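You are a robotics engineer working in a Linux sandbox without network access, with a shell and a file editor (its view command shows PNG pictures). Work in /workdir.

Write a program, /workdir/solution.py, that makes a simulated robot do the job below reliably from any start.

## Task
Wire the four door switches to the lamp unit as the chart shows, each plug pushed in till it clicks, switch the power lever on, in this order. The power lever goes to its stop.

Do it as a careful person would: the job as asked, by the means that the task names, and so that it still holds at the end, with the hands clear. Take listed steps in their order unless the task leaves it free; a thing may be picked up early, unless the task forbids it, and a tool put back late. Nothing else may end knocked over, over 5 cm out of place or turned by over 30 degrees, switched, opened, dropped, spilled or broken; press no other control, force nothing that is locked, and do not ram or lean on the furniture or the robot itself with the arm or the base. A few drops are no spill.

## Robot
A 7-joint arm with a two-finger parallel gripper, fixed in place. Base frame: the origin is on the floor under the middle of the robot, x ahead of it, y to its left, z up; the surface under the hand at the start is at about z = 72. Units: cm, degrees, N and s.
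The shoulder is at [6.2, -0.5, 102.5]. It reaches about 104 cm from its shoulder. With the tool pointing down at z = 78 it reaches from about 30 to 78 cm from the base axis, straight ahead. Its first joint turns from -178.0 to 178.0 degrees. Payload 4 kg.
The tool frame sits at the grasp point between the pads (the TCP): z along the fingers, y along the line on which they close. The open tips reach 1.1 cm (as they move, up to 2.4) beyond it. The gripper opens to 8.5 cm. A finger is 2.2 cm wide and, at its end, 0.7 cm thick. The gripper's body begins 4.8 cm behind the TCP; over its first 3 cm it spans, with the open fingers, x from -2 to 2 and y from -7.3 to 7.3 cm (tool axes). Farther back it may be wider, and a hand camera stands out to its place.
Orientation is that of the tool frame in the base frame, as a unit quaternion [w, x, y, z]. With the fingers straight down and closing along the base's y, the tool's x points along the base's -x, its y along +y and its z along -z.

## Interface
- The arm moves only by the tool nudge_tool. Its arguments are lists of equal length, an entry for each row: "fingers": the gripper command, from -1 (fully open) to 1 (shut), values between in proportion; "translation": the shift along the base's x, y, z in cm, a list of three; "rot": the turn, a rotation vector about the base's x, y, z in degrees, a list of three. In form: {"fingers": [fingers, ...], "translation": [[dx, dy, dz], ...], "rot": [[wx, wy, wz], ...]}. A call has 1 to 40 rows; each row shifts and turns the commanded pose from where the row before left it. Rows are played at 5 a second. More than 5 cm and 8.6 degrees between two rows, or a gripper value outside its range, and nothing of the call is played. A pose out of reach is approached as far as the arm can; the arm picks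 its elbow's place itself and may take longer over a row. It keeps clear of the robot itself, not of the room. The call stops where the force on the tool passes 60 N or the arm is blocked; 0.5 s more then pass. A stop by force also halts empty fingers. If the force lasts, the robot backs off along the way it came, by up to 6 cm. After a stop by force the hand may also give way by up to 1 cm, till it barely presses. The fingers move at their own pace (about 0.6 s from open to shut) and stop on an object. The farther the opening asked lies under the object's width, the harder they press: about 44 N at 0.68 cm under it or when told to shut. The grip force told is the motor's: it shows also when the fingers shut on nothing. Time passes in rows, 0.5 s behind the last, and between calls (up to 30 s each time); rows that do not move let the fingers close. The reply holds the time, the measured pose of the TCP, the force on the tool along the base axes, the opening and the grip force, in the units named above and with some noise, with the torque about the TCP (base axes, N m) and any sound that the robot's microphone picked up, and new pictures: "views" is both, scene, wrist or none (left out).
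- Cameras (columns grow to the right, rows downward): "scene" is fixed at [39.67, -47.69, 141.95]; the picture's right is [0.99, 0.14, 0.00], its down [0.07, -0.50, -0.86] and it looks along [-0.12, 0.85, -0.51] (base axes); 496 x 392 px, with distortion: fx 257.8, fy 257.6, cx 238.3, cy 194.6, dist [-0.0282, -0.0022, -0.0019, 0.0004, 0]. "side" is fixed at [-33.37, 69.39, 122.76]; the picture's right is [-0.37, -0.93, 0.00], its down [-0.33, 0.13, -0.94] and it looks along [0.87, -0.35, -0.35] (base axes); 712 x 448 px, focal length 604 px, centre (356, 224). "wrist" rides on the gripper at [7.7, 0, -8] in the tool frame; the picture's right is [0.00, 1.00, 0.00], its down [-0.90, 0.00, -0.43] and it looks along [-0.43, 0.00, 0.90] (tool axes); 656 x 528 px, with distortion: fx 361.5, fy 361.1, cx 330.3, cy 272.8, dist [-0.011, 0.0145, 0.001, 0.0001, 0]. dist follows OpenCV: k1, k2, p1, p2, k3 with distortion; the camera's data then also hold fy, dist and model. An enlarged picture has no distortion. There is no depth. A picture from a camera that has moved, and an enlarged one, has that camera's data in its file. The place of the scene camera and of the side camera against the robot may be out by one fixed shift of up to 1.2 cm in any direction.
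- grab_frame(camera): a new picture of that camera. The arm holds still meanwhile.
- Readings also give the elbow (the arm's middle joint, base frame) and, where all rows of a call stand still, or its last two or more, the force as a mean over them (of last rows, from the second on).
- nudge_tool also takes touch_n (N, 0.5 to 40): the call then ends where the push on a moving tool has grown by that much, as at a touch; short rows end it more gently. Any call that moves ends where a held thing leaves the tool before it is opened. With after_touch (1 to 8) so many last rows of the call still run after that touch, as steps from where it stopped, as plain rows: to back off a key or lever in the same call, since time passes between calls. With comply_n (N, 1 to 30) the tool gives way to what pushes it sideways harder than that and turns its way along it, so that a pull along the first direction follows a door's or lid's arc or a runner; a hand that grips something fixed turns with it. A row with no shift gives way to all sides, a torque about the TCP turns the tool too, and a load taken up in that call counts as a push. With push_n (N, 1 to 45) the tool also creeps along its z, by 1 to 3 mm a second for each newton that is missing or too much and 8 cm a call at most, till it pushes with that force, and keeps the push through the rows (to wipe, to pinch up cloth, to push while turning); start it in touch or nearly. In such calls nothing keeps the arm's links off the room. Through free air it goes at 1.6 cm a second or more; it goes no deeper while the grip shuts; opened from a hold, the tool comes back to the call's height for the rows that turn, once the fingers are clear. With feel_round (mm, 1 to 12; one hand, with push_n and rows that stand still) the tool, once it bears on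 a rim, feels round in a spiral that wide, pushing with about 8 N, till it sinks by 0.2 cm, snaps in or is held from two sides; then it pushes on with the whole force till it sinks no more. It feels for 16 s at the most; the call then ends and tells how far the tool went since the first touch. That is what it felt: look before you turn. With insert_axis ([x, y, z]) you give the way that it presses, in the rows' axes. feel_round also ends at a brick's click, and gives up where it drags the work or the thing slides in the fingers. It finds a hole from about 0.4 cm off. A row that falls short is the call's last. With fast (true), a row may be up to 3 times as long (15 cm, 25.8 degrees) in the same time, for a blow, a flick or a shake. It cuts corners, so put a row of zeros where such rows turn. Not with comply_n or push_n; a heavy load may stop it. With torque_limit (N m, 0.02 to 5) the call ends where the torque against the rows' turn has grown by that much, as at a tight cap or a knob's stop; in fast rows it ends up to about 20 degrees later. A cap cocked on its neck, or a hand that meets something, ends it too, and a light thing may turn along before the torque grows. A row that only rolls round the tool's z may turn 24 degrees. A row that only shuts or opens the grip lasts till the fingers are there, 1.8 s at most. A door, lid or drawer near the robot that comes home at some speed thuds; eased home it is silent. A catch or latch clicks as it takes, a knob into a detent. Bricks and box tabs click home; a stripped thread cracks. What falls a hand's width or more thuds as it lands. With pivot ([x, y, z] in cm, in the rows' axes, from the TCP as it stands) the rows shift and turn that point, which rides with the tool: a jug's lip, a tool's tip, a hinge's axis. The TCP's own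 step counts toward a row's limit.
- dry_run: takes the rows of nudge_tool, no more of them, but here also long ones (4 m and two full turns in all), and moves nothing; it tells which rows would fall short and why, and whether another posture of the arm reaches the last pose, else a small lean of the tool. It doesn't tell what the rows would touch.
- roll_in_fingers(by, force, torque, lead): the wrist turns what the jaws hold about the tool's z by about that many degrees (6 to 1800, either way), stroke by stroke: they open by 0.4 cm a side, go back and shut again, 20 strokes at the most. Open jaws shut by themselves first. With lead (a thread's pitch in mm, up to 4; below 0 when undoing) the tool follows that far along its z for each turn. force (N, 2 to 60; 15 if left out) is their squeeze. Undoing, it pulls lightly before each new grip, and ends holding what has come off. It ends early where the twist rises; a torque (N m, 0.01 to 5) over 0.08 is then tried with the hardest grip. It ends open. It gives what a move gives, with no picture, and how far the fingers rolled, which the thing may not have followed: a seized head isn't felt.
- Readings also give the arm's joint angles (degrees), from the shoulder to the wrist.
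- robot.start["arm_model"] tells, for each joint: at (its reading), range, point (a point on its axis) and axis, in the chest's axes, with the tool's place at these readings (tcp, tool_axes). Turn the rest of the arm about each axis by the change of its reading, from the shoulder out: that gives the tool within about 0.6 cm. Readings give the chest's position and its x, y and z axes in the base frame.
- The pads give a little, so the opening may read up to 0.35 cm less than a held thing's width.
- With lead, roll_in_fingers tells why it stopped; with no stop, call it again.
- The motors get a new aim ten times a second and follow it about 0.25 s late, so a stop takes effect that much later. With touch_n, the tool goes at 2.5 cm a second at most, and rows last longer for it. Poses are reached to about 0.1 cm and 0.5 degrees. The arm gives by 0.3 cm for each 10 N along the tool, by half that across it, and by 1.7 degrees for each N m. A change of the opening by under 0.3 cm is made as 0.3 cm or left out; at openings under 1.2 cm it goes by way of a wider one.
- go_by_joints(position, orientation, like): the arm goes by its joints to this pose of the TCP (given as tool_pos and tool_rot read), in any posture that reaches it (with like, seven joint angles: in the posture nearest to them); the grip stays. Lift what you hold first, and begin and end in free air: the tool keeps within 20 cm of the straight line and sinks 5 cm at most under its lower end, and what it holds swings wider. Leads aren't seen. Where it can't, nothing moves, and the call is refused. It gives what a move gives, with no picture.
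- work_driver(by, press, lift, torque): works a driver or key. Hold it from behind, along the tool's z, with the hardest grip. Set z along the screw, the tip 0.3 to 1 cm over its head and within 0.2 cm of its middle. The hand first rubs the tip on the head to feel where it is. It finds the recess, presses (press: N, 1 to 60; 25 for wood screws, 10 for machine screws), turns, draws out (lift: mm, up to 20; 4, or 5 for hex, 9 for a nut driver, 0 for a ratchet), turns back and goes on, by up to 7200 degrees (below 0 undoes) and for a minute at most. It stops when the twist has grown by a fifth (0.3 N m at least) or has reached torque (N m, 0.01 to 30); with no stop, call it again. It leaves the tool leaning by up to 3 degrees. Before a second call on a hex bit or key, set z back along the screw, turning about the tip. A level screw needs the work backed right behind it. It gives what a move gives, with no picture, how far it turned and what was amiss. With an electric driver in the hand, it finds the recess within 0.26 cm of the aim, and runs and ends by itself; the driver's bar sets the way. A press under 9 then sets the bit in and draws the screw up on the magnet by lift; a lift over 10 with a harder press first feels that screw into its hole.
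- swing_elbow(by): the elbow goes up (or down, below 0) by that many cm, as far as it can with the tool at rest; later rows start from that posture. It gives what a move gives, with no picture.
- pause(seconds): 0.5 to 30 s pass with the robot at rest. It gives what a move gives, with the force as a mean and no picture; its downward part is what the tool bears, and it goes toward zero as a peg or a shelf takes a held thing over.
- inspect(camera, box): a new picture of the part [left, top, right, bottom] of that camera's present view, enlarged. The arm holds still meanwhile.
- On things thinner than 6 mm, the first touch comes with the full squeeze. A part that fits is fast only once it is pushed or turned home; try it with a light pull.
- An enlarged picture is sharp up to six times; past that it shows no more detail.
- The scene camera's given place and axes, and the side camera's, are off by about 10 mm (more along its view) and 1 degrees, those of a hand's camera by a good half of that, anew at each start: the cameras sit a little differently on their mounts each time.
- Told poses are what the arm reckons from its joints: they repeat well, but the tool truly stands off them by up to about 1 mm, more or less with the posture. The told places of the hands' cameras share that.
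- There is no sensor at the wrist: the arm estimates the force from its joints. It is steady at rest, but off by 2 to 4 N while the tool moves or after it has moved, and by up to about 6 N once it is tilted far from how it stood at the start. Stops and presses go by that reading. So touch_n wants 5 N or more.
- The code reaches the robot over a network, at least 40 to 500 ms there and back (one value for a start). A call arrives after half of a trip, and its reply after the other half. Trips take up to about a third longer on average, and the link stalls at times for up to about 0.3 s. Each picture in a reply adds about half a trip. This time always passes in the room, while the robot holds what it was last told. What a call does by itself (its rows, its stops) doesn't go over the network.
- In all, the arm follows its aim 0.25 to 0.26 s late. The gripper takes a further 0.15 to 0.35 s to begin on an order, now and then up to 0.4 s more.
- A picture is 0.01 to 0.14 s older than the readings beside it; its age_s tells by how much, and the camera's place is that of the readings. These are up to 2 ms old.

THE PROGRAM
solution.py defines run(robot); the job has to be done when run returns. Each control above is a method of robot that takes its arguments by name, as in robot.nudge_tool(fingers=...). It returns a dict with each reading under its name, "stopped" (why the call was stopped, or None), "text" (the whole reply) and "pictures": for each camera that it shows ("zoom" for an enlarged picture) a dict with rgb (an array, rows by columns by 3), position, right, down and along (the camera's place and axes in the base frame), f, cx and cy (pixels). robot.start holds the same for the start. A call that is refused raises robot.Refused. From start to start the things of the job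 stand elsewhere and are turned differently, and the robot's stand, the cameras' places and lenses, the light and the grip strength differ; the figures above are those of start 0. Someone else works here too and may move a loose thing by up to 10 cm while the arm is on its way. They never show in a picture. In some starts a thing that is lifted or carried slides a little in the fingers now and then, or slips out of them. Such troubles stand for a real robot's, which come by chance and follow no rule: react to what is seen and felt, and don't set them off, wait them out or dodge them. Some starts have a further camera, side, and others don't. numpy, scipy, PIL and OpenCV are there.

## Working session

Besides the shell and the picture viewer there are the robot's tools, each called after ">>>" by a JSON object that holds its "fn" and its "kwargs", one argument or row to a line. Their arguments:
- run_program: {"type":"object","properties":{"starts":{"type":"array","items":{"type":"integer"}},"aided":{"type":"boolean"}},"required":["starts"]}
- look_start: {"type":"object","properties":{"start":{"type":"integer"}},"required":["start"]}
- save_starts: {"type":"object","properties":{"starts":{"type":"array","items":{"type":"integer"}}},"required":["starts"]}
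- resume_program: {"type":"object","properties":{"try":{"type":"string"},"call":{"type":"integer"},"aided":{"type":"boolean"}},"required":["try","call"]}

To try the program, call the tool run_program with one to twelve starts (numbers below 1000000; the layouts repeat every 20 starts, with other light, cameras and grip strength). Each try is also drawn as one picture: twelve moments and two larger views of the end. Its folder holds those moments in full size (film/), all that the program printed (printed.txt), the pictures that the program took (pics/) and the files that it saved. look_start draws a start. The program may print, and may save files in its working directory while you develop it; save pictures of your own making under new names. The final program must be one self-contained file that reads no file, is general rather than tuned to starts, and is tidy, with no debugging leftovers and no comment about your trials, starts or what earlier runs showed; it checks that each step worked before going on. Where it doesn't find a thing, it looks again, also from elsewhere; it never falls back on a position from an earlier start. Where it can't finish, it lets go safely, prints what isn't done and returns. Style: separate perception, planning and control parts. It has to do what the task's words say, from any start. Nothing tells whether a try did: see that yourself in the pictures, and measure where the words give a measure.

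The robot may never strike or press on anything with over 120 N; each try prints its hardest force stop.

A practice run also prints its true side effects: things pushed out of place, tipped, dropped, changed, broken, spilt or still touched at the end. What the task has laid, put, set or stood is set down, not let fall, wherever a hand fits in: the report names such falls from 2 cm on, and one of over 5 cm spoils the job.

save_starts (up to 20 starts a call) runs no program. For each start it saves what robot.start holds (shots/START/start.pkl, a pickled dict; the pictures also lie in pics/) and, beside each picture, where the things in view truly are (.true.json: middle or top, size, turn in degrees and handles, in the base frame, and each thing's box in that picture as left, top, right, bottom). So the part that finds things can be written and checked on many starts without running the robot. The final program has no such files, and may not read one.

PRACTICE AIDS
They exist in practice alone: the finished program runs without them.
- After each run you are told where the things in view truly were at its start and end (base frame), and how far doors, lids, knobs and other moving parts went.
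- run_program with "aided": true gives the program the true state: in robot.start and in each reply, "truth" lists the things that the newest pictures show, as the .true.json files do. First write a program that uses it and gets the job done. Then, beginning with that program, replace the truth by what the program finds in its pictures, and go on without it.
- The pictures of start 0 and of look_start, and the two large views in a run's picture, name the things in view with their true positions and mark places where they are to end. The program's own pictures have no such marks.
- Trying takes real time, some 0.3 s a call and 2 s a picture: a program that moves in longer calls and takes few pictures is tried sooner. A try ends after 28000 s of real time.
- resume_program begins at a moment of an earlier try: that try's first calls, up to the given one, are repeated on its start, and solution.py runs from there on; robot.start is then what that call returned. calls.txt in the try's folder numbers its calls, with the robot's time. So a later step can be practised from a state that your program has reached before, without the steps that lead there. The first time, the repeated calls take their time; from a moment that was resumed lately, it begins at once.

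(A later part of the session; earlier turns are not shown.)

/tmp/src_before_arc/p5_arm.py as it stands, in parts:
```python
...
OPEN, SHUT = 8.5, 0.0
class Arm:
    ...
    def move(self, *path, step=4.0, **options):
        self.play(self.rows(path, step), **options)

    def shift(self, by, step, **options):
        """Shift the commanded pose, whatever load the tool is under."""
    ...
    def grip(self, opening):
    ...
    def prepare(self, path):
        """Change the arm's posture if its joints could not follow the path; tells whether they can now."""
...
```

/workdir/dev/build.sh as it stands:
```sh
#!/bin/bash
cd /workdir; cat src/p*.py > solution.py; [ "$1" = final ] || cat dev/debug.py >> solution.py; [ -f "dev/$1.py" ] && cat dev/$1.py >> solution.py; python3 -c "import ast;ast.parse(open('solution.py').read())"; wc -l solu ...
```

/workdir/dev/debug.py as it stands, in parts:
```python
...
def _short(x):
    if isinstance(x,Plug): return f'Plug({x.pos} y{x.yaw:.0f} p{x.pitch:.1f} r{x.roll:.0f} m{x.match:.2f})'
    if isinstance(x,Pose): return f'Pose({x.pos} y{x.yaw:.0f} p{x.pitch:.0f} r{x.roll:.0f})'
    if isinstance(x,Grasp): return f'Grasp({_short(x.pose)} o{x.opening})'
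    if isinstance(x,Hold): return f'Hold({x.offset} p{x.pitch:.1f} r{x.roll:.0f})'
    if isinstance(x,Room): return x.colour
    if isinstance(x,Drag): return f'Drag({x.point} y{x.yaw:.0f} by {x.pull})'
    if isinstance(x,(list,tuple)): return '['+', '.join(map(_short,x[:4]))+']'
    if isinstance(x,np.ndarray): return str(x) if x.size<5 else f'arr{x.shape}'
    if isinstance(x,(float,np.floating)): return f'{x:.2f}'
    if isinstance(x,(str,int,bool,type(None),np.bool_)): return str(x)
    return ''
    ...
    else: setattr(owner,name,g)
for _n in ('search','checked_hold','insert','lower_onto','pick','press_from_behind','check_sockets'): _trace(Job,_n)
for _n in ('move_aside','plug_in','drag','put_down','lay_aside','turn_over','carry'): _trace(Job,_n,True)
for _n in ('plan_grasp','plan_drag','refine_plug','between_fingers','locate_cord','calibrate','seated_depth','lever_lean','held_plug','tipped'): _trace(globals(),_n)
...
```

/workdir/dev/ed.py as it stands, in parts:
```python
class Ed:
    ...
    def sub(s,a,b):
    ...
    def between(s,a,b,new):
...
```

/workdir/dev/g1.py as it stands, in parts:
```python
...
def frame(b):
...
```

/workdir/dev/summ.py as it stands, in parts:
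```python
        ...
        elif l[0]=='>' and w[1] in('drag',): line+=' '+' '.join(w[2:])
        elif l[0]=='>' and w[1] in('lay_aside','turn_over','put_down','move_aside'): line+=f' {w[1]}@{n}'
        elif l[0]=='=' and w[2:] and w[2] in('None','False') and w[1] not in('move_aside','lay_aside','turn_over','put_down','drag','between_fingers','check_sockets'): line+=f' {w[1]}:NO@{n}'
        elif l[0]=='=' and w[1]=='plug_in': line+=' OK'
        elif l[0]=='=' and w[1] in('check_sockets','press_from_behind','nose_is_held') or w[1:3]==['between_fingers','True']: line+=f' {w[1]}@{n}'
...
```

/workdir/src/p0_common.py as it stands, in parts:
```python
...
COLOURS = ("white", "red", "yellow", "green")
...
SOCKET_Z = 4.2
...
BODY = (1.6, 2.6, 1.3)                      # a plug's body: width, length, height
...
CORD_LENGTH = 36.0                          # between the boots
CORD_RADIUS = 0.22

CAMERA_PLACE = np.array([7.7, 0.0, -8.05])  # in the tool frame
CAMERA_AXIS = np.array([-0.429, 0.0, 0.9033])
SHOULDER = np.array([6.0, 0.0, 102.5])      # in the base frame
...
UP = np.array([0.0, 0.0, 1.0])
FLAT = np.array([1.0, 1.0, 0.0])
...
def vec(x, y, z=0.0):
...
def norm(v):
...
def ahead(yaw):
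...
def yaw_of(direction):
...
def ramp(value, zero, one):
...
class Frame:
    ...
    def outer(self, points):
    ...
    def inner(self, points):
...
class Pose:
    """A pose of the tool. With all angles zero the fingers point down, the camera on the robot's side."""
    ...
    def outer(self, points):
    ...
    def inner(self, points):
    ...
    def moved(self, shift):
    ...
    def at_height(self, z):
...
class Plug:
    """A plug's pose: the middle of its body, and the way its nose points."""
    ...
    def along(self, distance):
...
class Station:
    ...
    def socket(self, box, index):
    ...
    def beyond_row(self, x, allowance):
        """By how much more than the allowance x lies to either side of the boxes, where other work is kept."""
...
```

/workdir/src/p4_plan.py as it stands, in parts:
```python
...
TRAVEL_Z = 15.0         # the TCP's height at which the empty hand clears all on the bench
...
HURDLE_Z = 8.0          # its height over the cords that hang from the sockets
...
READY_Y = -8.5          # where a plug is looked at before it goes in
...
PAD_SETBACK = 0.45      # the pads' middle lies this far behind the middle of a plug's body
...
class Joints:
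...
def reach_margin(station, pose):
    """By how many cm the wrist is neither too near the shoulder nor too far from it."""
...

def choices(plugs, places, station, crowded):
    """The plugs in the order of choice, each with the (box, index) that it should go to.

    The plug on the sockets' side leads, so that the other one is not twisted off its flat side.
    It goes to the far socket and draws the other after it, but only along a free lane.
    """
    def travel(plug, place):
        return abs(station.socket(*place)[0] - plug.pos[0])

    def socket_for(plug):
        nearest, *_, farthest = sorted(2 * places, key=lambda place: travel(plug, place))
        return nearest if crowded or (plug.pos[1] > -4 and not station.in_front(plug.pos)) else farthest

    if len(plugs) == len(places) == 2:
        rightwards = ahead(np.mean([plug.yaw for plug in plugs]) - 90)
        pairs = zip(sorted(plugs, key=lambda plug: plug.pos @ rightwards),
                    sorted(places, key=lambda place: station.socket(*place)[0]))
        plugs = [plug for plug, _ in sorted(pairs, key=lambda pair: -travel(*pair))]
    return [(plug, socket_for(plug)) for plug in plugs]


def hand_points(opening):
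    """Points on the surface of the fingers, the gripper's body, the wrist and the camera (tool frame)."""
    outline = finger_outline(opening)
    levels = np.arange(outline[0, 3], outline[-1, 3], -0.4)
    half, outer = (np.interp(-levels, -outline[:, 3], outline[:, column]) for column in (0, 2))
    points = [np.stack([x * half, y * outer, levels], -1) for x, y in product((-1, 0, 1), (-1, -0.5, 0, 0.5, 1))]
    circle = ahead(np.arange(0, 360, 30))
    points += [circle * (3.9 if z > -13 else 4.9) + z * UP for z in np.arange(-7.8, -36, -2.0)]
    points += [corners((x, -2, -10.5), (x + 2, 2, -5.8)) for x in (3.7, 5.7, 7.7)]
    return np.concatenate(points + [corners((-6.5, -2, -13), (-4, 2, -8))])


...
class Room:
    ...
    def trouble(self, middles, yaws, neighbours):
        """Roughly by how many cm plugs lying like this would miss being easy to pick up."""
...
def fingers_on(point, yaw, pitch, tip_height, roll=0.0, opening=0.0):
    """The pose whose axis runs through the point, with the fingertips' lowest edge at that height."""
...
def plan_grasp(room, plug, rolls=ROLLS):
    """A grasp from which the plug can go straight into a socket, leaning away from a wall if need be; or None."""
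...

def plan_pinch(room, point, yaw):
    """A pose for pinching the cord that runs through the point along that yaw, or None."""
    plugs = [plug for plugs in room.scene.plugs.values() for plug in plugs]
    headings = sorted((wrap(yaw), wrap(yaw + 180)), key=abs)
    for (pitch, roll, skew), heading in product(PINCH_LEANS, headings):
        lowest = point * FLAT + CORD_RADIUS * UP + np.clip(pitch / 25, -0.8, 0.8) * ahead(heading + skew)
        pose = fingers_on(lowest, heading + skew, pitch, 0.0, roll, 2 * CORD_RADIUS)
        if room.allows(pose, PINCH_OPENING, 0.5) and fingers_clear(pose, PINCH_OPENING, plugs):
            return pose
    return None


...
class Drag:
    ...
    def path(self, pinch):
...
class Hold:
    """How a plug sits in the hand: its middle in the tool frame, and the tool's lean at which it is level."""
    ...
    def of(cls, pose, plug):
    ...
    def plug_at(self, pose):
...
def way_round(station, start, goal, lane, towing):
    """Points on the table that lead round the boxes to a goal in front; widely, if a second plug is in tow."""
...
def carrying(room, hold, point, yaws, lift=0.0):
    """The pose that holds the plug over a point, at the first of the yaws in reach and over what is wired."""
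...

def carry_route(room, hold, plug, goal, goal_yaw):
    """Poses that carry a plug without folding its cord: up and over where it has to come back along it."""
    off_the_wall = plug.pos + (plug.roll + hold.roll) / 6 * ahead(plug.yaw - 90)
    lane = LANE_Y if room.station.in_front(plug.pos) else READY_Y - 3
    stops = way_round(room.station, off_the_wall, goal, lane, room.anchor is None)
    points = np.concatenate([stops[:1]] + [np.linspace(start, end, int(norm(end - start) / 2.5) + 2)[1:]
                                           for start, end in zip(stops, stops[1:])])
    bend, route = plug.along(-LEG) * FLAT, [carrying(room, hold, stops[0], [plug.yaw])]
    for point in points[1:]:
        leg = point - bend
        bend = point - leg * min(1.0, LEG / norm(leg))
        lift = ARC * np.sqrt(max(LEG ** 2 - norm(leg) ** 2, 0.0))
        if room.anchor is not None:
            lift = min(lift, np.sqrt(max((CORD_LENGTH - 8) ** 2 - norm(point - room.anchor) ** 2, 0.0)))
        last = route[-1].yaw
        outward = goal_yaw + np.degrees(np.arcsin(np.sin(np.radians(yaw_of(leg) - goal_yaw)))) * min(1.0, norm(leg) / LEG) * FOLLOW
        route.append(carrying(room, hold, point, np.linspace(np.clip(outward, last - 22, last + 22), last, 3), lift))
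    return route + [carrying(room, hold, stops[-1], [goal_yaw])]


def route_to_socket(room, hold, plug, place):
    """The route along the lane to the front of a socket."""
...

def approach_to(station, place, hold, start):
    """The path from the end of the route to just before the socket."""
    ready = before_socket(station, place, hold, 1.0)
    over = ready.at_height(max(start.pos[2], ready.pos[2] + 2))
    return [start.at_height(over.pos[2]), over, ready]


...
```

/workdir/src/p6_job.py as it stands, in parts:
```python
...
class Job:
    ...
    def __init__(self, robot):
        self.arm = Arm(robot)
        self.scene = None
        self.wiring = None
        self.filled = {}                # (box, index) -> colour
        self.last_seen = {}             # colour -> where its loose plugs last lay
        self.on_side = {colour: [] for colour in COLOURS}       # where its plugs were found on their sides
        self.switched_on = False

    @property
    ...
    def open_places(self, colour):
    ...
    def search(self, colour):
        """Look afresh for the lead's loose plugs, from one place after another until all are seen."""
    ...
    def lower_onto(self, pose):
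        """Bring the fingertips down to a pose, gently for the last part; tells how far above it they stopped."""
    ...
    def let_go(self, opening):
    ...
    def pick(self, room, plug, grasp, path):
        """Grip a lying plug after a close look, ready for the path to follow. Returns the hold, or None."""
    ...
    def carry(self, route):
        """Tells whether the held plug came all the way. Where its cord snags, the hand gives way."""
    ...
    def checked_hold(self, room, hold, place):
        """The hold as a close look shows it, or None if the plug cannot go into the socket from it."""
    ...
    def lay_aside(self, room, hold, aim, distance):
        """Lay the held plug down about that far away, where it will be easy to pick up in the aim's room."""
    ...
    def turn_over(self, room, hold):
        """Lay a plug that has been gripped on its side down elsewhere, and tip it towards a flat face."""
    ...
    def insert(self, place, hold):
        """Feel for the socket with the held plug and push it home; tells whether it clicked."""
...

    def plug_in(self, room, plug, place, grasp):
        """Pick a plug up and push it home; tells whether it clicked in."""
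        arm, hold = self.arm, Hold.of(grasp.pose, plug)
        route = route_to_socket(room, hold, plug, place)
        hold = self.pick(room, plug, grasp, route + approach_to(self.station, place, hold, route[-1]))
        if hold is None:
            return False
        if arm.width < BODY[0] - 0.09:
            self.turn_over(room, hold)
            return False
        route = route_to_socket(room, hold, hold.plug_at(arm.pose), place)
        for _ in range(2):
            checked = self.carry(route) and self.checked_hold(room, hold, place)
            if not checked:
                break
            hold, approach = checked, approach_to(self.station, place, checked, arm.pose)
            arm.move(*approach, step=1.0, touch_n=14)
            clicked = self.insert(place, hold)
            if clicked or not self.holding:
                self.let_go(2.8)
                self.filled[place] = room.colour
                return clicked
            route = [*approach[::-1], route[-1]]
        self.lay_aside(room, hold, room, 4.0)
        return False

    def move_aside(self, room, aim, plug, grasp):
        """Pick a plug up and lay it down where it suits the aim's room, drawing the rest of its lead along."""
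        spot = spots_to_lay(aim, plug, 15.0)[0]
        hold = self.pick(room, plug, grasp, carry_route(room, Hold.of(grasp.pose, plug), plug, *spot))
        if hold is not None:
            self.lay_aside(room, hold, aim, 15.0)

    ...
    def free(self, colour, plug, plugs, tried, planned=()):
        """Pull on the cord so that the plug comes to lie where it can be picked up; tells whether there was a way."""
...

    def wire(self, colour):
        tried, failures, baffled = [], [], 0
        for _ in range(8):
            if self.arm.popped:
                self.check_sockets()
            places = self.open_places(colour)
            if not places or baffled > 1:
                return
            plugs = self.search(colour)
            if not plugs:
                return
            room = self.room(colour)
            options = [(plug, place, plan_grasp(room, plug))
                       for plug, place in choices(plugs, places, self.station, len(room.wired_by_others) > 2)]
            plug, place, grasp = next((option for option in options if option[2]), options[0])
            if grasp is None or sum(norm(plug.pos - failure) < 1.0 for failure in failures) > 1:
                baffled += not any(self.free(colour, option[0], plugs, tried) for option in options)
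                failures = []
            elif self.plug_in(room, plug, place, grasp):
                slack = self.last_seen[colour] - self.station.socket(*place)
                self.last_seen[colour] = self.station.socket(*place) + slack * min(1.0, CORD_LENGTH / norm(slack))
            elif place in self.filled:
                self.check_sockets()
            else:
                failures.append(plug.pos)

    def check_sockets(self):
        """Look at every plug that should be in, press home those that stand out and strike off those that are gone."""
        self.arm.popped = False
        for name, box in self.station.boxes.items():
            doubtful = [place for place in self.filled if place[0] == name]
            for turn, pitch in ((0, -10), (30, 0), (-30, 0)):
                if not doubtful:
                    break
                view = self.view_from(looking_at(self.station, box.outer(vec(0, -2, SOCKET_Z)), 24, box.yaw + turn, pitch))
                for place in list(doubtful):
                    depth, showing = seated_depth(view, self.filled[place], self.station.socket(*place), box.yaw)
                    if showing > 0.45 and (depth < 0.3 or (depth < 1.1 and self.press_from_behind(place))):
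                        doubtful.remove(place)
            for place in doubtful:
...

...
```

```bash
cd /workdir && cp -r src /workdir/dev/src_lowcarry && python3 - <<'E'
import sys; sys.path.insert(0,'dev')
from ed import Ed
e=Ed('src/p0_common.py')
e.sub("CORD_RADIUS = 0.22\n","CORD_RADIUS = 0.22\nTAUT = 38.5                                 # between the middles of a lead's plugs when one draws the other\nTRAIL = 8.6                                 # how far behind a level plug the other one hangs\n")
e=Ed('src/p4_plan.py')
e.between("def choices(plugs","def hand_points","")
e.sub('''def approach_to(''','''def aloft(station, hold, point, yaw):
    """The pose that holds the plug at a point in the air, leaning as much as the arm needs to reach it."""
    bearing = np.radians(yaw_of(point - station.frame.inner(SHOULDER)) - yaw)
    for lean in range(0, 75, 3):
        pose = Pose(np.zeros(3), yaw, hold.pitch + lean * np.cos(bearing), lean * np.sin(bearing))
        pose = replace(pose, pos=point - pose.outer(hold.offset))
        if reach_margin(station, pose) > 3:
            break
    return pose


@dataclass(frozen=True)
class Layout:
    """Where a lead's first plug goes, and the spot in the lane on which its second plug is to lie meanwhile."""
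    place: tuple
    spot: np.ndarray

    def route(self, room, hold, plug, partner):
        """Hoist the lead over the partner until it hangs free, then lay it out taut, so that no twist stays in it."""
        station, goal = room.station, vec(room.station.socket(*self.place)[0], READY_Y)
        heading, yaw = yaw_of(goal - self.spot), np.clip(plug.yaw, -90, 90)
        way, height = ahead(heading), TAUT + (16 if max(plug.pos[1], partner[1]) > -1 else 9)
        lifted = carrying(room, hold, off_the_wall(plug, hold) * FLAT, [plug.yaw], HURDLE_Z)
        tops = partner * FLAT + TRAIL * ahead(yaw) + height * UP, self.spot + (TRAIL - 2) * way + height * UP
        stops = [*zip(np.linspace(hold.plug_at(lifted).pos + 3 * UP, tops[0], 6), np.linspace(plug.yaw, yaw, 6)),
                 *zip(np.linspace(*tops, 6)[1:], np.linspace(yaw, heading, 6)[1:])]
        stops += [(self.spot + TAUT * (np.cos(rise) * way + np.sin(rise) * UP), heading)
                  for rise in np.radians(np.linspace(78, 14, 9))]
        return ([lifted] + [aloft(station, hold, *stop) for stop in stops]
                + [carrying(room, hold, goal, [station.boxes[self.place[0]].yaw])])


def layouts(room, places, tried):
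    """The best layout for each socket and either way along the lane, the best first; unlike those tried."""
    neighbours = [(plug.pos[:2], plug.yaw) for colour, plugs in room.scene.plugs.items() for plug in plugs
                  if colour != room.colour]
    spans, ys = (grid.ravel() for grid in np.meshgrid(np.arange(20, 33.1, 1.0), np.arange(-13, -8.9, 1.0)))
    options = []
    for place, side in product(places, (-1, 1)):
        spots = np.stack([room.station.socket(*place)[0] + side * spans, ys, 0 * ys], -1)
        cost = room.trouble(spots[:, :2], np.full(len(ys), -90.0 * side), neighbours)
        cost += 0.1 * np.abs(spans - 31) + 0.15 * np.abs(ys + 11) + room.station.beyond_row(spots[:, 0], 5.0)
        cost += sum(2 * ramp(norm(spots - earlier.spot), 8.0, 2.0) for earlier in tried)
        options.append((cost.min(), Layout(place, spots[cost.argmin()])))
    return [layout for _, layout in sorted(options, key=lambda option: option[0])]


def approach_to(''')
e.sub('''def carry_route(room''','''def off_the_wall(plug, hold):
    """Where a plug that leaning fingers have taken from beside a wall has to go for them to come upright."""
    return plug.pos + (plug.roll + hold.roll) / 6 * ahead(plug.yaw - 90)


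def carry_route(room''')
e.sub('''    off_the_wall = plug.pos + (plug.roll + hold.roll) / 6 * ahead(plug.yaw - 90)
''','')
e.sub("way_round(room.station, off_the_wall, goal","way_round(room.station, off_the_wall(plug, hold), goal")
e=Ed('src/p6_job.py')
e.between("    def plug_in(self","    def move_aside",'''    def deliver(self, room, hold, route, place):
        """Carry the held plug along the route and push it home; tells whether it clicked in."""
        arm = self.arm
        for _ in range(2):
            checked = self.carry(route) and self.checked_hold(room, hold, place)
            if not checked:
                break
            hold, approach = checked, approach_to(self.station, place, checked, arm.pose)
            arm.move(*approach, step=1.0, touch_n=14)
            clicked = self.insert(place, hold)
            if clicked or not self.holding:
                self.let_go(2.8)
                self.filled[place] = room.colour
                if not clicked:
                    self.check_sockets()
                return clicked
            route = [*approach[::-1], route[-1]]
        self.lay_aside(room, hold, room, 4.0)
        return False

    def plug_in(self, room, plug, grasp, place, route_for):
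        """Pick a plug up, take it along the route for its hold and push it home; tells whether it clicked in."""
        arm, hold = self.arm, Hold.of(grasp.pose, plug)
        route = route_for(hold, plug)
        hold = self.pick(room, plug, grasp, route + approach_to(self.station, place, hold, route[-1]))
        if hold is None:
            return False
        if arm.width < BODY[0] - 0.09:
            self.turn_over(room, hold)
            return False
        return self.deliver(room, hold, route_for(hold, hold.plug_at(arm.pose)), place)

    def choose_layout(self, room, pose, plug, partner):
        """The best layout that the arm can follow from that grip on the plug, or None."""
        hold, tried = Hold.of(pose, plug), self.layouts[room.colour]
        for layout in layouts(room, self.wiring[room.colour].items(), tried):
            route = layout.route(room, hold, plug, partner)
            if self.arm.prepare([pose, *route, *approach_to(self.station, layout.place, hold, route[-1])]):
                tried.append(layout)
                return layout
        return None

    def plug_in_first(self, room, plug, grasp, partner):
        layout = self.choose_layout(room, grasp.pose, plug, partner)
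        if layout is None or not self.plug_in(room, plug, grasp, layout.place,
                                              lambda hold, held: layout.route(room, hold, held, partner)):
            return False
        self.last_seen[room.colour] = layout.spot
        return True

    def plug_in_second(self, room, plug, grasp):
        place, = room.places
        return self.plug_in(room, plug, grasp, place, lambda hold, held: route_to_socket(room, hold, held, place))

    def start_over(self, colour, partner):
        """Pull out the lead's one seated plug and lay the lead out anew, as its other plug is not to be had."""
        arm, place = self.arm, next(place for place, owner in self.filled.items() if owner == colour)
        del self.filled[place]
        room, yaw = self.room(colour), self.station.boxes[place[0]].yaw
        seated = Plug(self.station.socket(*place) - BODY[1] / 2 * ahead(yaw), yaw)
        pose = fingers_on(seated.along(-PAD_SETBACK), yaw, 10, SOCKET_Z - 0.55)
        drawn = replace(seated, pos=seated.along(-5.0))
        layout = self.choose_layout(room, pose.moved(drawn.pos - seated.pos), drawn, partner)
        if layout and arm.travel(pose.at_height(TRAVEL_Z), 2.8) and self.lower_onto(pose) < 0.5:
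            hold = Hold.of(arm.pose, seated)
            arm.grip(SHUT)
            arm.shift(drawn.pos - seated.pos, 0.3, touch_n=30)
            arm.popped = False
            if self.holding and not arm.stopped:
                self.deliver(room, hold, layout.route(room, hold, drawn, partner), layout.place)
                self.last_seen[colour] = layout.spot
                return
        self.let_go(2.8)
        self.filled[place] = colour
        self.check_sockets()

''')
e.between("    def wire(self","    def check_sockets",'''    def wire(self, colour):
        tried, failures = [], []
        for _ in range(8):
            if self.arm.popped:
                self.check_sockets()
            if not self.open_places(colour):
                return
            plugs = self.search(colour)
            room = self.room(colour)
            options = [(plug, grasp) for plug in plugs for grasp in [plan_grasp(room, plug)]
                       if grasp and sum(norm(plug.pos - failure) < 1.0 for failure in failures) < 2]
            if options:
                plug, grasp = min(options, key=lambda option: awkwardness(*option))
                partner = next((other.pos for other in plugs if other is not plug), plug.pos)
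                if not (self.plug_in_second(room, plug, grasp) if len(room.places) == 1
                        else self.plug_in_first(room, plug, grasp, partner)):
                    failures.append(plug.pos)
            elif len(room.places) == 1:
                over_the_edge = vec(self.last_seen[colour][0], self.station.edge - 2)
                self.start_over(colour, plugs[0].pos if plugs else over_the_edge)
            elif not any(self.free(colour, plug, plugs, tried) for plug in plugs):
                return

''')
e.sub("        self.switched_on = False\n","        self.layouts = {colour: [] for colour in COLOURS}       # how its lead has been laid out so far\n        self.switched_on = False\n")
e=Ed('src/p4_plan.py')
e.sub('''def plan_pinch(''','''def awkwardness(plug, grasp):
    """Ranks the ways to a lead: upright fingers on a plug that shows plainly come first."""
    return abs(grasp.pose.roll) / 20 + abs(grasp.pose.pitch - 10) / 60 - plug.match


def plan_pinch(''')
e=Ed('dev/debug.py')
e.sub("'move_aside','plug_in','drag'","'move_aside','plug_in','start_over','drag'")
e.sub("'press_from_behind','check_sockets')","'press_from_behind','check_sockets','choose_layout')")
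e.sub("    if isinstance(x,Room): return x.colour\n","    if isinstance(x,Room): return x.colour\n    if isinstance(x,Layout): return f'Layout({x.spot[:2]})'\n")
e=Ed('dev/summ.py')
e.sub("'put_down','move_aside'): line","'put_down','move_aside','start_over'): line")
e.sub("not in('move_aside',","not in('start_over','move_aside',")
e.sub("        elif l[0]=='=' and w[1]=='plug_in'","        elif w[1]=='choose_layout': line+=' '+' '.join(w[2:]).replace('Layout','L')\n        elif l[0]=='=' and w[1]=='plug_in'")
E
grep -n "^def \|^class " src/p4_plan.py | wc -l; dev/build.sh
```

```text
36
2122 solution.py
```

>>> {"fn": "run_program", "kwargs": {
  "starts": [67,69,71,903],
  "aided": true
}}

```text
start 67: the program ran to its end; ended at 1945 s after 726 calls; force stops 1, the hardest at 60 N; side effects: none; picture: runs/033_start67/film.png
truly, at the start (base frame, cm): green test lead middle [65.3, 34.9, 72.2]; green plug middle [73.8, 43.2, 72.6], turned -57.0 degrees; green plug middle [76.3, 39.4, 72.6], turned -57.0 degrees; red test lead middle [38.0, 50.6, 72.2]; red plug middle [26.0, 50.5, 72.6], turned 80.0 degrees; red plug middle [26.9, 55.0, 72.6], turned 80.0 degrees; white test lead middle [41.9, 42.1, 72.2]; white plug middle [53.8, 42.3, 72.6], turned -100.0 degrees; white plug middle [53.0, 37.7, 72.6], turned -100.0 degrees; yellow test lead middle [32.9, 72.1, 72.2]; yellow plug middle [43.0, 79.0, 72.6], turned -74.0 degrees; yellow plug middle [44.2, 74.5, 72.6], turned -74.0 degrees; power lever middle [57.7, 44.5, 81.1], turned to -22.0 degrees (shut -22.0, open 22.0)
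truly, at the end (base frame, cm): green test lead middle [39.0, 46.5, 73.9]; green plug middle [36.3, 61.7, 76.2], turned -45.0 degrees; green plug middle [54.7, 43.3, 76.2], turned -45.0 degrees; red test lead middle [44.2, 42.9, 73.9]; red plug middle [39.1, 58.9, 76.2], turned -45.0 degrees; red plug middle [60.3, 37.7, 76.2], turned -45.0 degrees; white test lead middle [44.9, 47.9, 73.4]; white plug middle [51.8, 46.1, 76.2], turned -45.0 degrees; white plug middle [41.9, 56.1, 76.2], turned -45.0 degrees; yellow test lead middle [48.6, 44.4, 76.1]; yellow plug middle [57.4, 40.5, 76.2], turned -48.0 degrees; yellow plug middle [44.8, 53.2, 76.2], turned -46.0 degrees; power lever middle [58.6, 43.5, 81.1], turned to 22.0 degrees (shut -22.0, open 22.0); scrap tray middle [76.1, 24.2, 74.0], turned -45.0 degrees; wiring chart middle [73.6, 75.9, 85.3], turned -47.0 degrees
truly, parts that move: power lever turns from -22 (shut) to 22 (open) degrees: -22 at the start, -22 to 22 on the way, 22 at the end
real 1337 cpu 89

start 69: the program ran to its end; ended at 737 s after 272 calls; force stops 0; side effects: none; picture: runs/033_start69/film.png
truly, at the start (base frame, cm): green test lead middle [59.3, -11.4, 72.2]; green plug middle [71.4, -12.3, 72.6], turned -114.0 degrees; green plug middle [69.6, -16.5, 72.6], turned -114.0 degrees; red test lead middle [49.3, 14.7, 72.2]; red plug middle [47.5, 26.5, 72.6], turned -2.0 degrees; red plug middle [52.1, 26.4, 72.6], turned -2.0 degrees; white test lead middle [55.6, 12.0, 72.2]; white plug middle [58.8, 0.6, 72.6], turned -175.0 degrees; white plug middle [54.3, 0.2, 72.6], turned -175.0 degrees; yellow test lead middle [55.3, 33.1, 72.2]; yellow plug middle [65.1, 39.3, 72.6], turned -62.0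 degrees; yellow plug middle [67.3, 35.3, 72.6], turned -62.0 degrees; power lever middle [62.2, 0.7, 81.1], turned to -22.0 degrees (shut -22.0, open 22.0)
truly, at the end (base frame, cm): green test lead middle [50.2, 14.7, 74.0]; green plug middle [59.3, 28.0, 76.1], turned -90.0 degrees; green plug middle [59.3, 2.0, 76.2], turned -90.0 degrees; red test lead middle [51.6, 9.1, 73.9]; red plug middle [59.3, 24.0, 76.2], turned -90.0 degrees; red plug middle [59.3, -6.0, 76.2], turned -90.0 degrees; white test lead middle [55.3, 11.4, 73.6]; white plug middle [59.3, 6.0, 76.2], turned -90.0 degrees; white plug middle [59.3, 20.0, 76.2], turned -90.0 degrees; yellow test lead middle [48.8, 7.7, 73.9]; yellow plug middle [59.3, 16.0, 76.2], turned -90.0 degrees; yellow plug middle [59.3, -2.0, 76.2], turned -90.0 degrees; power lever middle [62.2, -0.7, 81.1], turned to 22.0 degrees (shut -22.0, open 22.0); wiring chart middle [92.2, 9.0, 85.3], turned -98.0 degrees; scrap tray middle [60.0, -26.0, 74.0], turned -90.0 degrees
truly, parts that move: power lever turns from -22 (shut) to 22 (open) degrees: -22 at the start, -22 to 22 on the way, 22 at the end
real 561 cpu 43

start 71: the program ran to its end; ended at 924 s after 353 calls; force stops 0; side effects: none; picture: runs/033_start71/film.png
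truly, at the start (base frame, cm): green test lead middle [50.8, 19.8, 72.2]; green plug middle [55.9, 30.5, 72.6], turned -37.0 degrees; green plug middle [59.6, 27.8, 72.6], turned -37.0 degrees; red test lead middle [26.6, 45.1, 72.2]; red plug middle [16.8, 51.4, 72.6], turned 53.0 degrees; red plug middle [19.6, 55.1, 72.6], turned 53.0 degrees; white test lead middle [26.4, 29.5, 72.2]; white plug middle [37.4, 24.9, 72.6], turned -124.0 degrees; white plug middle [34.9, 21.1, 72.6], turned -124.0 degrees; yellow test lead middle [11.4, 54.2, 72.2]; yellow plug middle [18.2, 62.6, 72.6], turned -32.0 degrees; yellow plug middle [22.1, 60.2, 72.6], turned -32.0 degrees; power lever middle [43.5, 37.4, 81.1], turned to -22.0 degrees (shut -22.0, open 22.0); round mirror knob middle [5.3, 59.8, 72.8], turned -45.0 degrees; green unlock button middle [0.7, 63.6, 73.0], turned -51.0 degrees
truly, at the end (base frame, cm): green test lead middle [26.6, 41.4, 75.3]; green plug middle [40.5, 36.3, 76.2], turned -45.0 degrees; green plug middle [22.1, 54.7, 76.2], turned -45.0 degrees; red test lead middle [30.0, 36.7, 74.5]; red plug middle [46.2, 30.6, 76.2], turned -45.0 degrees; red plug middle [25.0, 51.8, 76.2], turned -45.0 degrees; white test lead middle [24.8, 36.7, 73.4]; white plug middle [27.8, 49.0, 76.2], turned -45.0 degrees; white plug middle [37.7, 39.1, 76.2], turned -45.0 degrees; yellow test lead middle [30.8, 37.4, 74.0]; yellow plug middle [43.3, 33.4, 76.2], turned -45.0 degrees; yellow plug middle [30.6, 46.2, 76.2], turned -45.0 degrees; power lever middle [44.5, 36.4, 81.1], turned to 22.0 degrees (shut -22.0, open 22.0); scrap tray middle [60.8, 17.0, 74.0], turned -45.0 degrees; wiring chart middle [56.2, 67.4, 85.3], turned -48.0 degrees
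truly, parts that move: power lever turns from -22 (shut) to 22 (open) degrees: -22 at the start, -22 to 22 on the way, 22 at the end
real 652 cpu 68

start 903: the program ran to its end; ended at 942 s after 298 calls; force stops 0; side effects: none; picture: runs/033_start903/film.png
truly, at the start (base frame, cm): green test lead middle [61.0, 23.2, 72.3]; green plug middle [61.9, 34.9, 72.6], turned -40.0 degrees; green plug middle [65.5, 32.0, 72.6], turned -40.0 degrees; red test lead middle [20.7, 36.0, 72.2]; red plug middle [13.6, 45.6, 72.6], turned 26.0 degrees; red plug middle [17.7, 47.6, 72.6], turned 26.0 degrees; white test lead middle [37.6, 33.2, 72.2]; white plug middle [45.8, 24.2, 72.6], turned -159.0 degrees; white plug middle [41.5, 22.5, 72.6], turned -159.0 degrees; yellow test lead middle [30.4, 56.8, 72.2]; yellow plug middle [39.4, 63.3, 72.6], turned -51.0 degrees; yellow plug middle [42.3, 59.7, 72.6], turned -51.0 degrees; power lever middle [50.6, 30.3, 81.1], turned to -22.0 degrees (shut -22.0, open 22.0)
truly, at the end (base frame, cm): green test lead middle [33.1, 31.7, 74.3]; green plug middle [29.2, 47.6, 76.2], turned -45.0 degrees; green plug middle [47.6, 29.2, 76.2], turned -45.0 degrees; red test lead middle [37.1, 28.8, 74.0]; red plug middle [32.0, 44.8, 76.2], turned -45.0 degrees; red plug middle [53.2, 23.5, 76.2], turned -45.0 degrees; white test lead middle [35.5, 32.7, 74.2]; white plug middle [44.8, 32.0, 76.2], turned 135.0 degrees; white plug middle [34.9, 41.9, 76.2], turned -45.0 degrees; yellow test lead middle [37.3, 29.3, 73.7]; yellow plug middle [50.4, 26.4, 76.2], turned -45.0 degrees; yellow plug middle [37.7, 39.1, 76.2], turned -45.0 degrees; power lever middle [51.5, 29.3, 81.1], turned to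 22.0 degrees (shut -22.0, open 22.0); wiring chart middle [70.7, 52.5, 85.3], turned -37.0 degrees; scrap tray middle [67.9, 9.9, 74.0], turned -45.0 degrees
truly, parts that move: power lever turns from -22 (shut) to 22 (open) degrees: -22 at the start, -22 to 22 on the way, 22 at the end
real 666 cpu 49
```

```bash
cd /workdir && ls runs | tail -8 && python3 dev/summ.py 033_start67 033_start69 033_start71 033_start903 | cut -c1-220 | head -120
```

```text
028_start54
030_start49
031_start49
032_start49
033_start67
033_start69
033_start71
033_start903
##### 033_start67
 J@3 ! DRY row_2,_3,_4,_5_(row_2:_joint_7_at_its_end_(1_is_at_t J@14
35 t87 [([0.2 -6.1] y-56 m0.9), ([-2.4 -2.2] y-52 m0.9)] roll14 L([10.9 -11.]) white INdoor2 OK
55 t173 [([6.2 -10.5] y-100 m0.9)] white INlamp0 OK
71 t215 [([-26.8 -15.4] y124 m0.9), ([-29.4 -11.7] y124 m0.9)] L([6.9 -11.]) red INdoor1 OK
91 t312 [([2.3 -10.3] y-72 m0.9)] red INlamp3 OK
109 t354 [([-31.8 13.3] y-28 m0.7), ([-35.8 15.7] y-28 m0.7)] plan_grasp:NO@109 plan_grasp:NO@109 yellow Drag([-35.0 3.8 0.] y171 by [7.1 -19.7 0.]) J@114
127 t405 [([-26.1 -3.7] y-20 m0.9), ([-34.3 7.3] y0 m0.9)] plan_grasp:NO@127 roll-20 L([12.9 -11.]) yellow INdoor3 heldp0.0r19 LEFT@145 insert:NO@146 probes2 check_sockets@156 plug_in:NO@156
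158 t520 [([7.6 -11.2] y-64 m0.9), ([-15.9 -2.5] y12 m0.8)] roll8 L([-31. -11.]) yellow INlamp2 OK
176 t608 [([-25.8 -11.8] y68 m0.7)] yellow INdoor3 turn_over@182 plug_in:NO@189
   x 2
207 t688 [([14.8 -9.0] y-44 m0.8)] yellow INdoor3 turn_over@213 tipped:NO@214 plug_in:NO@220 J@223
225 t727 [([14.8 -12.0] y4 m0.8)] yellow INdoor3 turn_over@231 plug_in:NO@238 J@241
243 t764 [([17.0 -4.5] y48 m0.8)] roll-8 yellow INdoor3 turn_over@249 tipped:NO@250 plug_in:NO@256
258 t799 [([11.3 12.1] y-12 m0.9), ([15.8 11.2] y-12 m0.8)] plan_grasp:NO@258 L([-33. -11.]) green INlamp1 OK
276 t901 [([-27.6 -10.6] y72 m0.9)] green INdoor0 OK check_sockets@296
298 t949 [([11.9 -10.2] y48 m0.8)] yellow INdoor3 turn_over@304 plug_in:NO@311
313 t986 [([-3.0 -14.7] y-32 m0.9)] yellow INdoor3 turn_over@319 LEFT@320 carry:NO@321 put_down@321 plug_in:NO@325
327 t1014 [([0.1 -14.7] y-32 m0.9)] yellow INdoor3 carry:NO@335 lay_aside@335 POP@337 carry:NO@337 put_down@337 plug_in:NO@341 check_sockets@349
353 t1077 [([11.0 -6.3] y-20 m0.9), ([1.9 -4.6] y56 m0.6)] roll-14 L([12.9 -11.]) yellow INdoor3 pick:NO@355 plug_in:NO@355
359 t1088 [([11.0 -6.3] y-16 m0.9), ([1.9 -4.6] y56 m0.6)] roll-14 L([-36.0 -11.]) yellow INdoor3 heldp2.2r-17 push:NO@375 push:NO@379 push:NO@385 push:NO@389 insert:NO@390 probes4 heldp0.0r-17 push:NO@396 push:NO@400 pu
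417 t1318 [([-34.8 -4.6] y28 m0.8), ([-24.1 -6.3] y-60 m0.5)] roll20 L([4.9 -11.]) yellow INdoor3 carry:NO@425 lay_aside@425 put_down@426 plug_in:NO@430
432 t1348 [([-36.1 -9.3] y36 m0.9), ([-25.9 -8.7] y-20 m0.6)] L([12.9 -11.]) yellow INdoor3 OK
452 t1443 [([-16.5 -4.3] y28 m0.9)] plan_grasp:NO@452 start_over@452 L([-28. -11.]) POP@458 check_sockets@471
481 t1551 [([5.0 -10.3] y-76 m0.8)] yellow INdoor3 turn_over@487 tipped:NO@488 plug_in:NO@494 J@497
499 t1611 [([12.8 -5.5] y-52 m0.9)] yellow INdoor3 pick:NO@507 plug_in:NO@507
   x 2
519 t1649 [([12.8 -5.5] y-52 m0.9)] start_over@519 L([-36.0 -11.]) POP@525
537 t1748 [([-5.8 -9.0] y-64 m0.7)] yellow INlamp2 between_fingers@539 pick:NO@545 plug_in:NO@545
   x 2
557 t1786 [([-6.0 -9.0] y-68 m0.9)] start_over@557 L([-20. -13.]) POP@563
578 t1877 [([10.4 -9.1] y-60 m0.9)] yellow INdoor3 OK check_sockets@597
##### 033_start69
 J@11
32 t75 [([-0.7 -5.8] y-84 m0.9), ([-1.2 -1.2] y-84 m0.8)] plan_grasp:NO@32 J@35 L([10.9 -12.]) white INdoor2 OK
54 t167 [([6.1 -11.4] y-100 m0.9)] white INlamp0 OK
72 t212 [([-25.9 -12.4] y88 m0.9), ([-25.8 -7.9] y88 m0.8)] L([6.9 -11.]) red INdoor1 OK
93 t311 [([2.5 -10.8] y-72 m0.9)] red INlamp3 OK
109 t351 [([-39.0 4.6] y28 m0.9), ([-34.9 6.7] y28 m0.8)] roll-20 L([12.9 -11.]) yellow INdoor3 OK
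127 t456 [([7.9 -11.4] y-64 m0.8)] yellow INlamp2 OK
143 t495 [([16.3 9.] y-24 m0.9), ([12.1 10.9] y-24 m0.9)] J@146 L([-33. -11.]) green INlamp1 insert:NO@175 probes4 probes2 OK
191 t655 [([-27.4 -11.2] y64 m0.9)] green INdoor0 J@194 OK check_sockets@213
##### 033_start71
 J@3 J@14 plan_grasp:NO@33 plan_grasp:NO@33 plan_grasp:NO@33 move_aside@33 lay_aside@39 put_down@40
46 t123 [([-29.5 -1.9] y96 m0.9), ([-31.3 -14.5] y104 m0.9)] plan_grasp:NO@46 plan_grasp:NO@46 red Drag([-21.1 -2.8 0.] y-116 by [-10.2 -12.2 0.])
   x 2
85 t212 [([-33.4 -4.3] y24 m0.9)]
87 t216 [([3.3 -10.9] y-80 m0.9), ([4.2 -15.4] y-80 m0.9)] J@90 L([11.0 -11.]) white INdoor2 OK J@109
111 t318 [([5.8 -10.4] y-68 m0.9)] white INlamp0 OK
139 t393 [([-33.4 -4.3] y24 m0.9)] J@142 L([7.0 -11.]) red INdoor1 between_fingers@144 OK
160 t499 [([1.9 -11.2] y-112 m0.9)] red INlamp3 J@163 heldp-11.2r-0 OK
181 t553 [([-32.0 2.7] y-4 m0.9), ([-36.2 1.5] y12 m0.9)] plan_grasp:NO@181 L([13.0 -11.]) yellow INdoor3 pick:NO@188 plug_in:NO@188
190 t573 [([-32.0 2.8] y-4 m0.9), ([-36.2 1.5] y12 m0.9)] plan_grasp:NO@190 L([-31. -11.]) yellow INlamp2 OK J@210
212 t691 [([-25.9 -11.2] y112 m0.8)] yellow INdoor3 OK
230 t741 [([13.0 5.5] y8 m0.9), ([17.7 6.1] y8 m0.9)] roll8 roll-14 J@233 L([-33. -11.]) green INlamp1 heldp1.5r-4 OK
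252 t855 [([-28.0 -11.0] y96 m0.9)] green INdoor0 heldp-10.1r0 OK check_sockets@272
##### 033_start903
 J@3 ! DRY row_4,_5_(row_4:_joint_6,_7_at_its_end_(1_is_at_the_ J@16
37 t94 [([-2.0 -9.4] y-112 m0.9), ([-0.2 -5.2] y-116 m0.9)] roll8 J@40 L([11.0 -11.]) white INdoor2 OK
58 t192 [([6.1 -10.1] y-112 m0.9)] plan_grasp:NO@58 start_over@58 L([-35. -11.]) POP@64
76 t294 [([-29.0 -12.4] y84 m0.9)] plan_grasp:NO@76 start_over@76 L([7.0 -13.]) POP@82 heldp-12.8r-0 probes2
97 t401 [([2.2 -10.3] y-80 m0.9)] white INlamp0 OK
115 t447 [([-36.8 -13.3] y72 m0.9), ([-35.3 -8.9] y72 m0.8)] J@118 L([7.0 -11.]) red INdoor1 heldp4.5r-1 OK
137 t556 [([3.7 -10.7] y-76 m0.8)] roll20 red INlamp3 J@140 heldp0.0r-20 OK
159 t616 [([-31.9 16.9] y-8 m0.8), ([-27.4 16.5] y-4 m0.8)] L([-31. -11.]) yellow INlamp2 OK
177 t720 [([-25.7 -10.6] y124 m0.8)] yellow INdoor3 heldp-7.9r0 OK
195 t770 [([8.7 13.3] y4 m0.9), ([4.2 12.9] y4 m0.9)] L([-33. -11.]) green INlamp1 OK
215 t878 [([-26.8 -11.2] y48 m0.8)] green INdoor0 between_fingers@217 OK check_sockets@233
```

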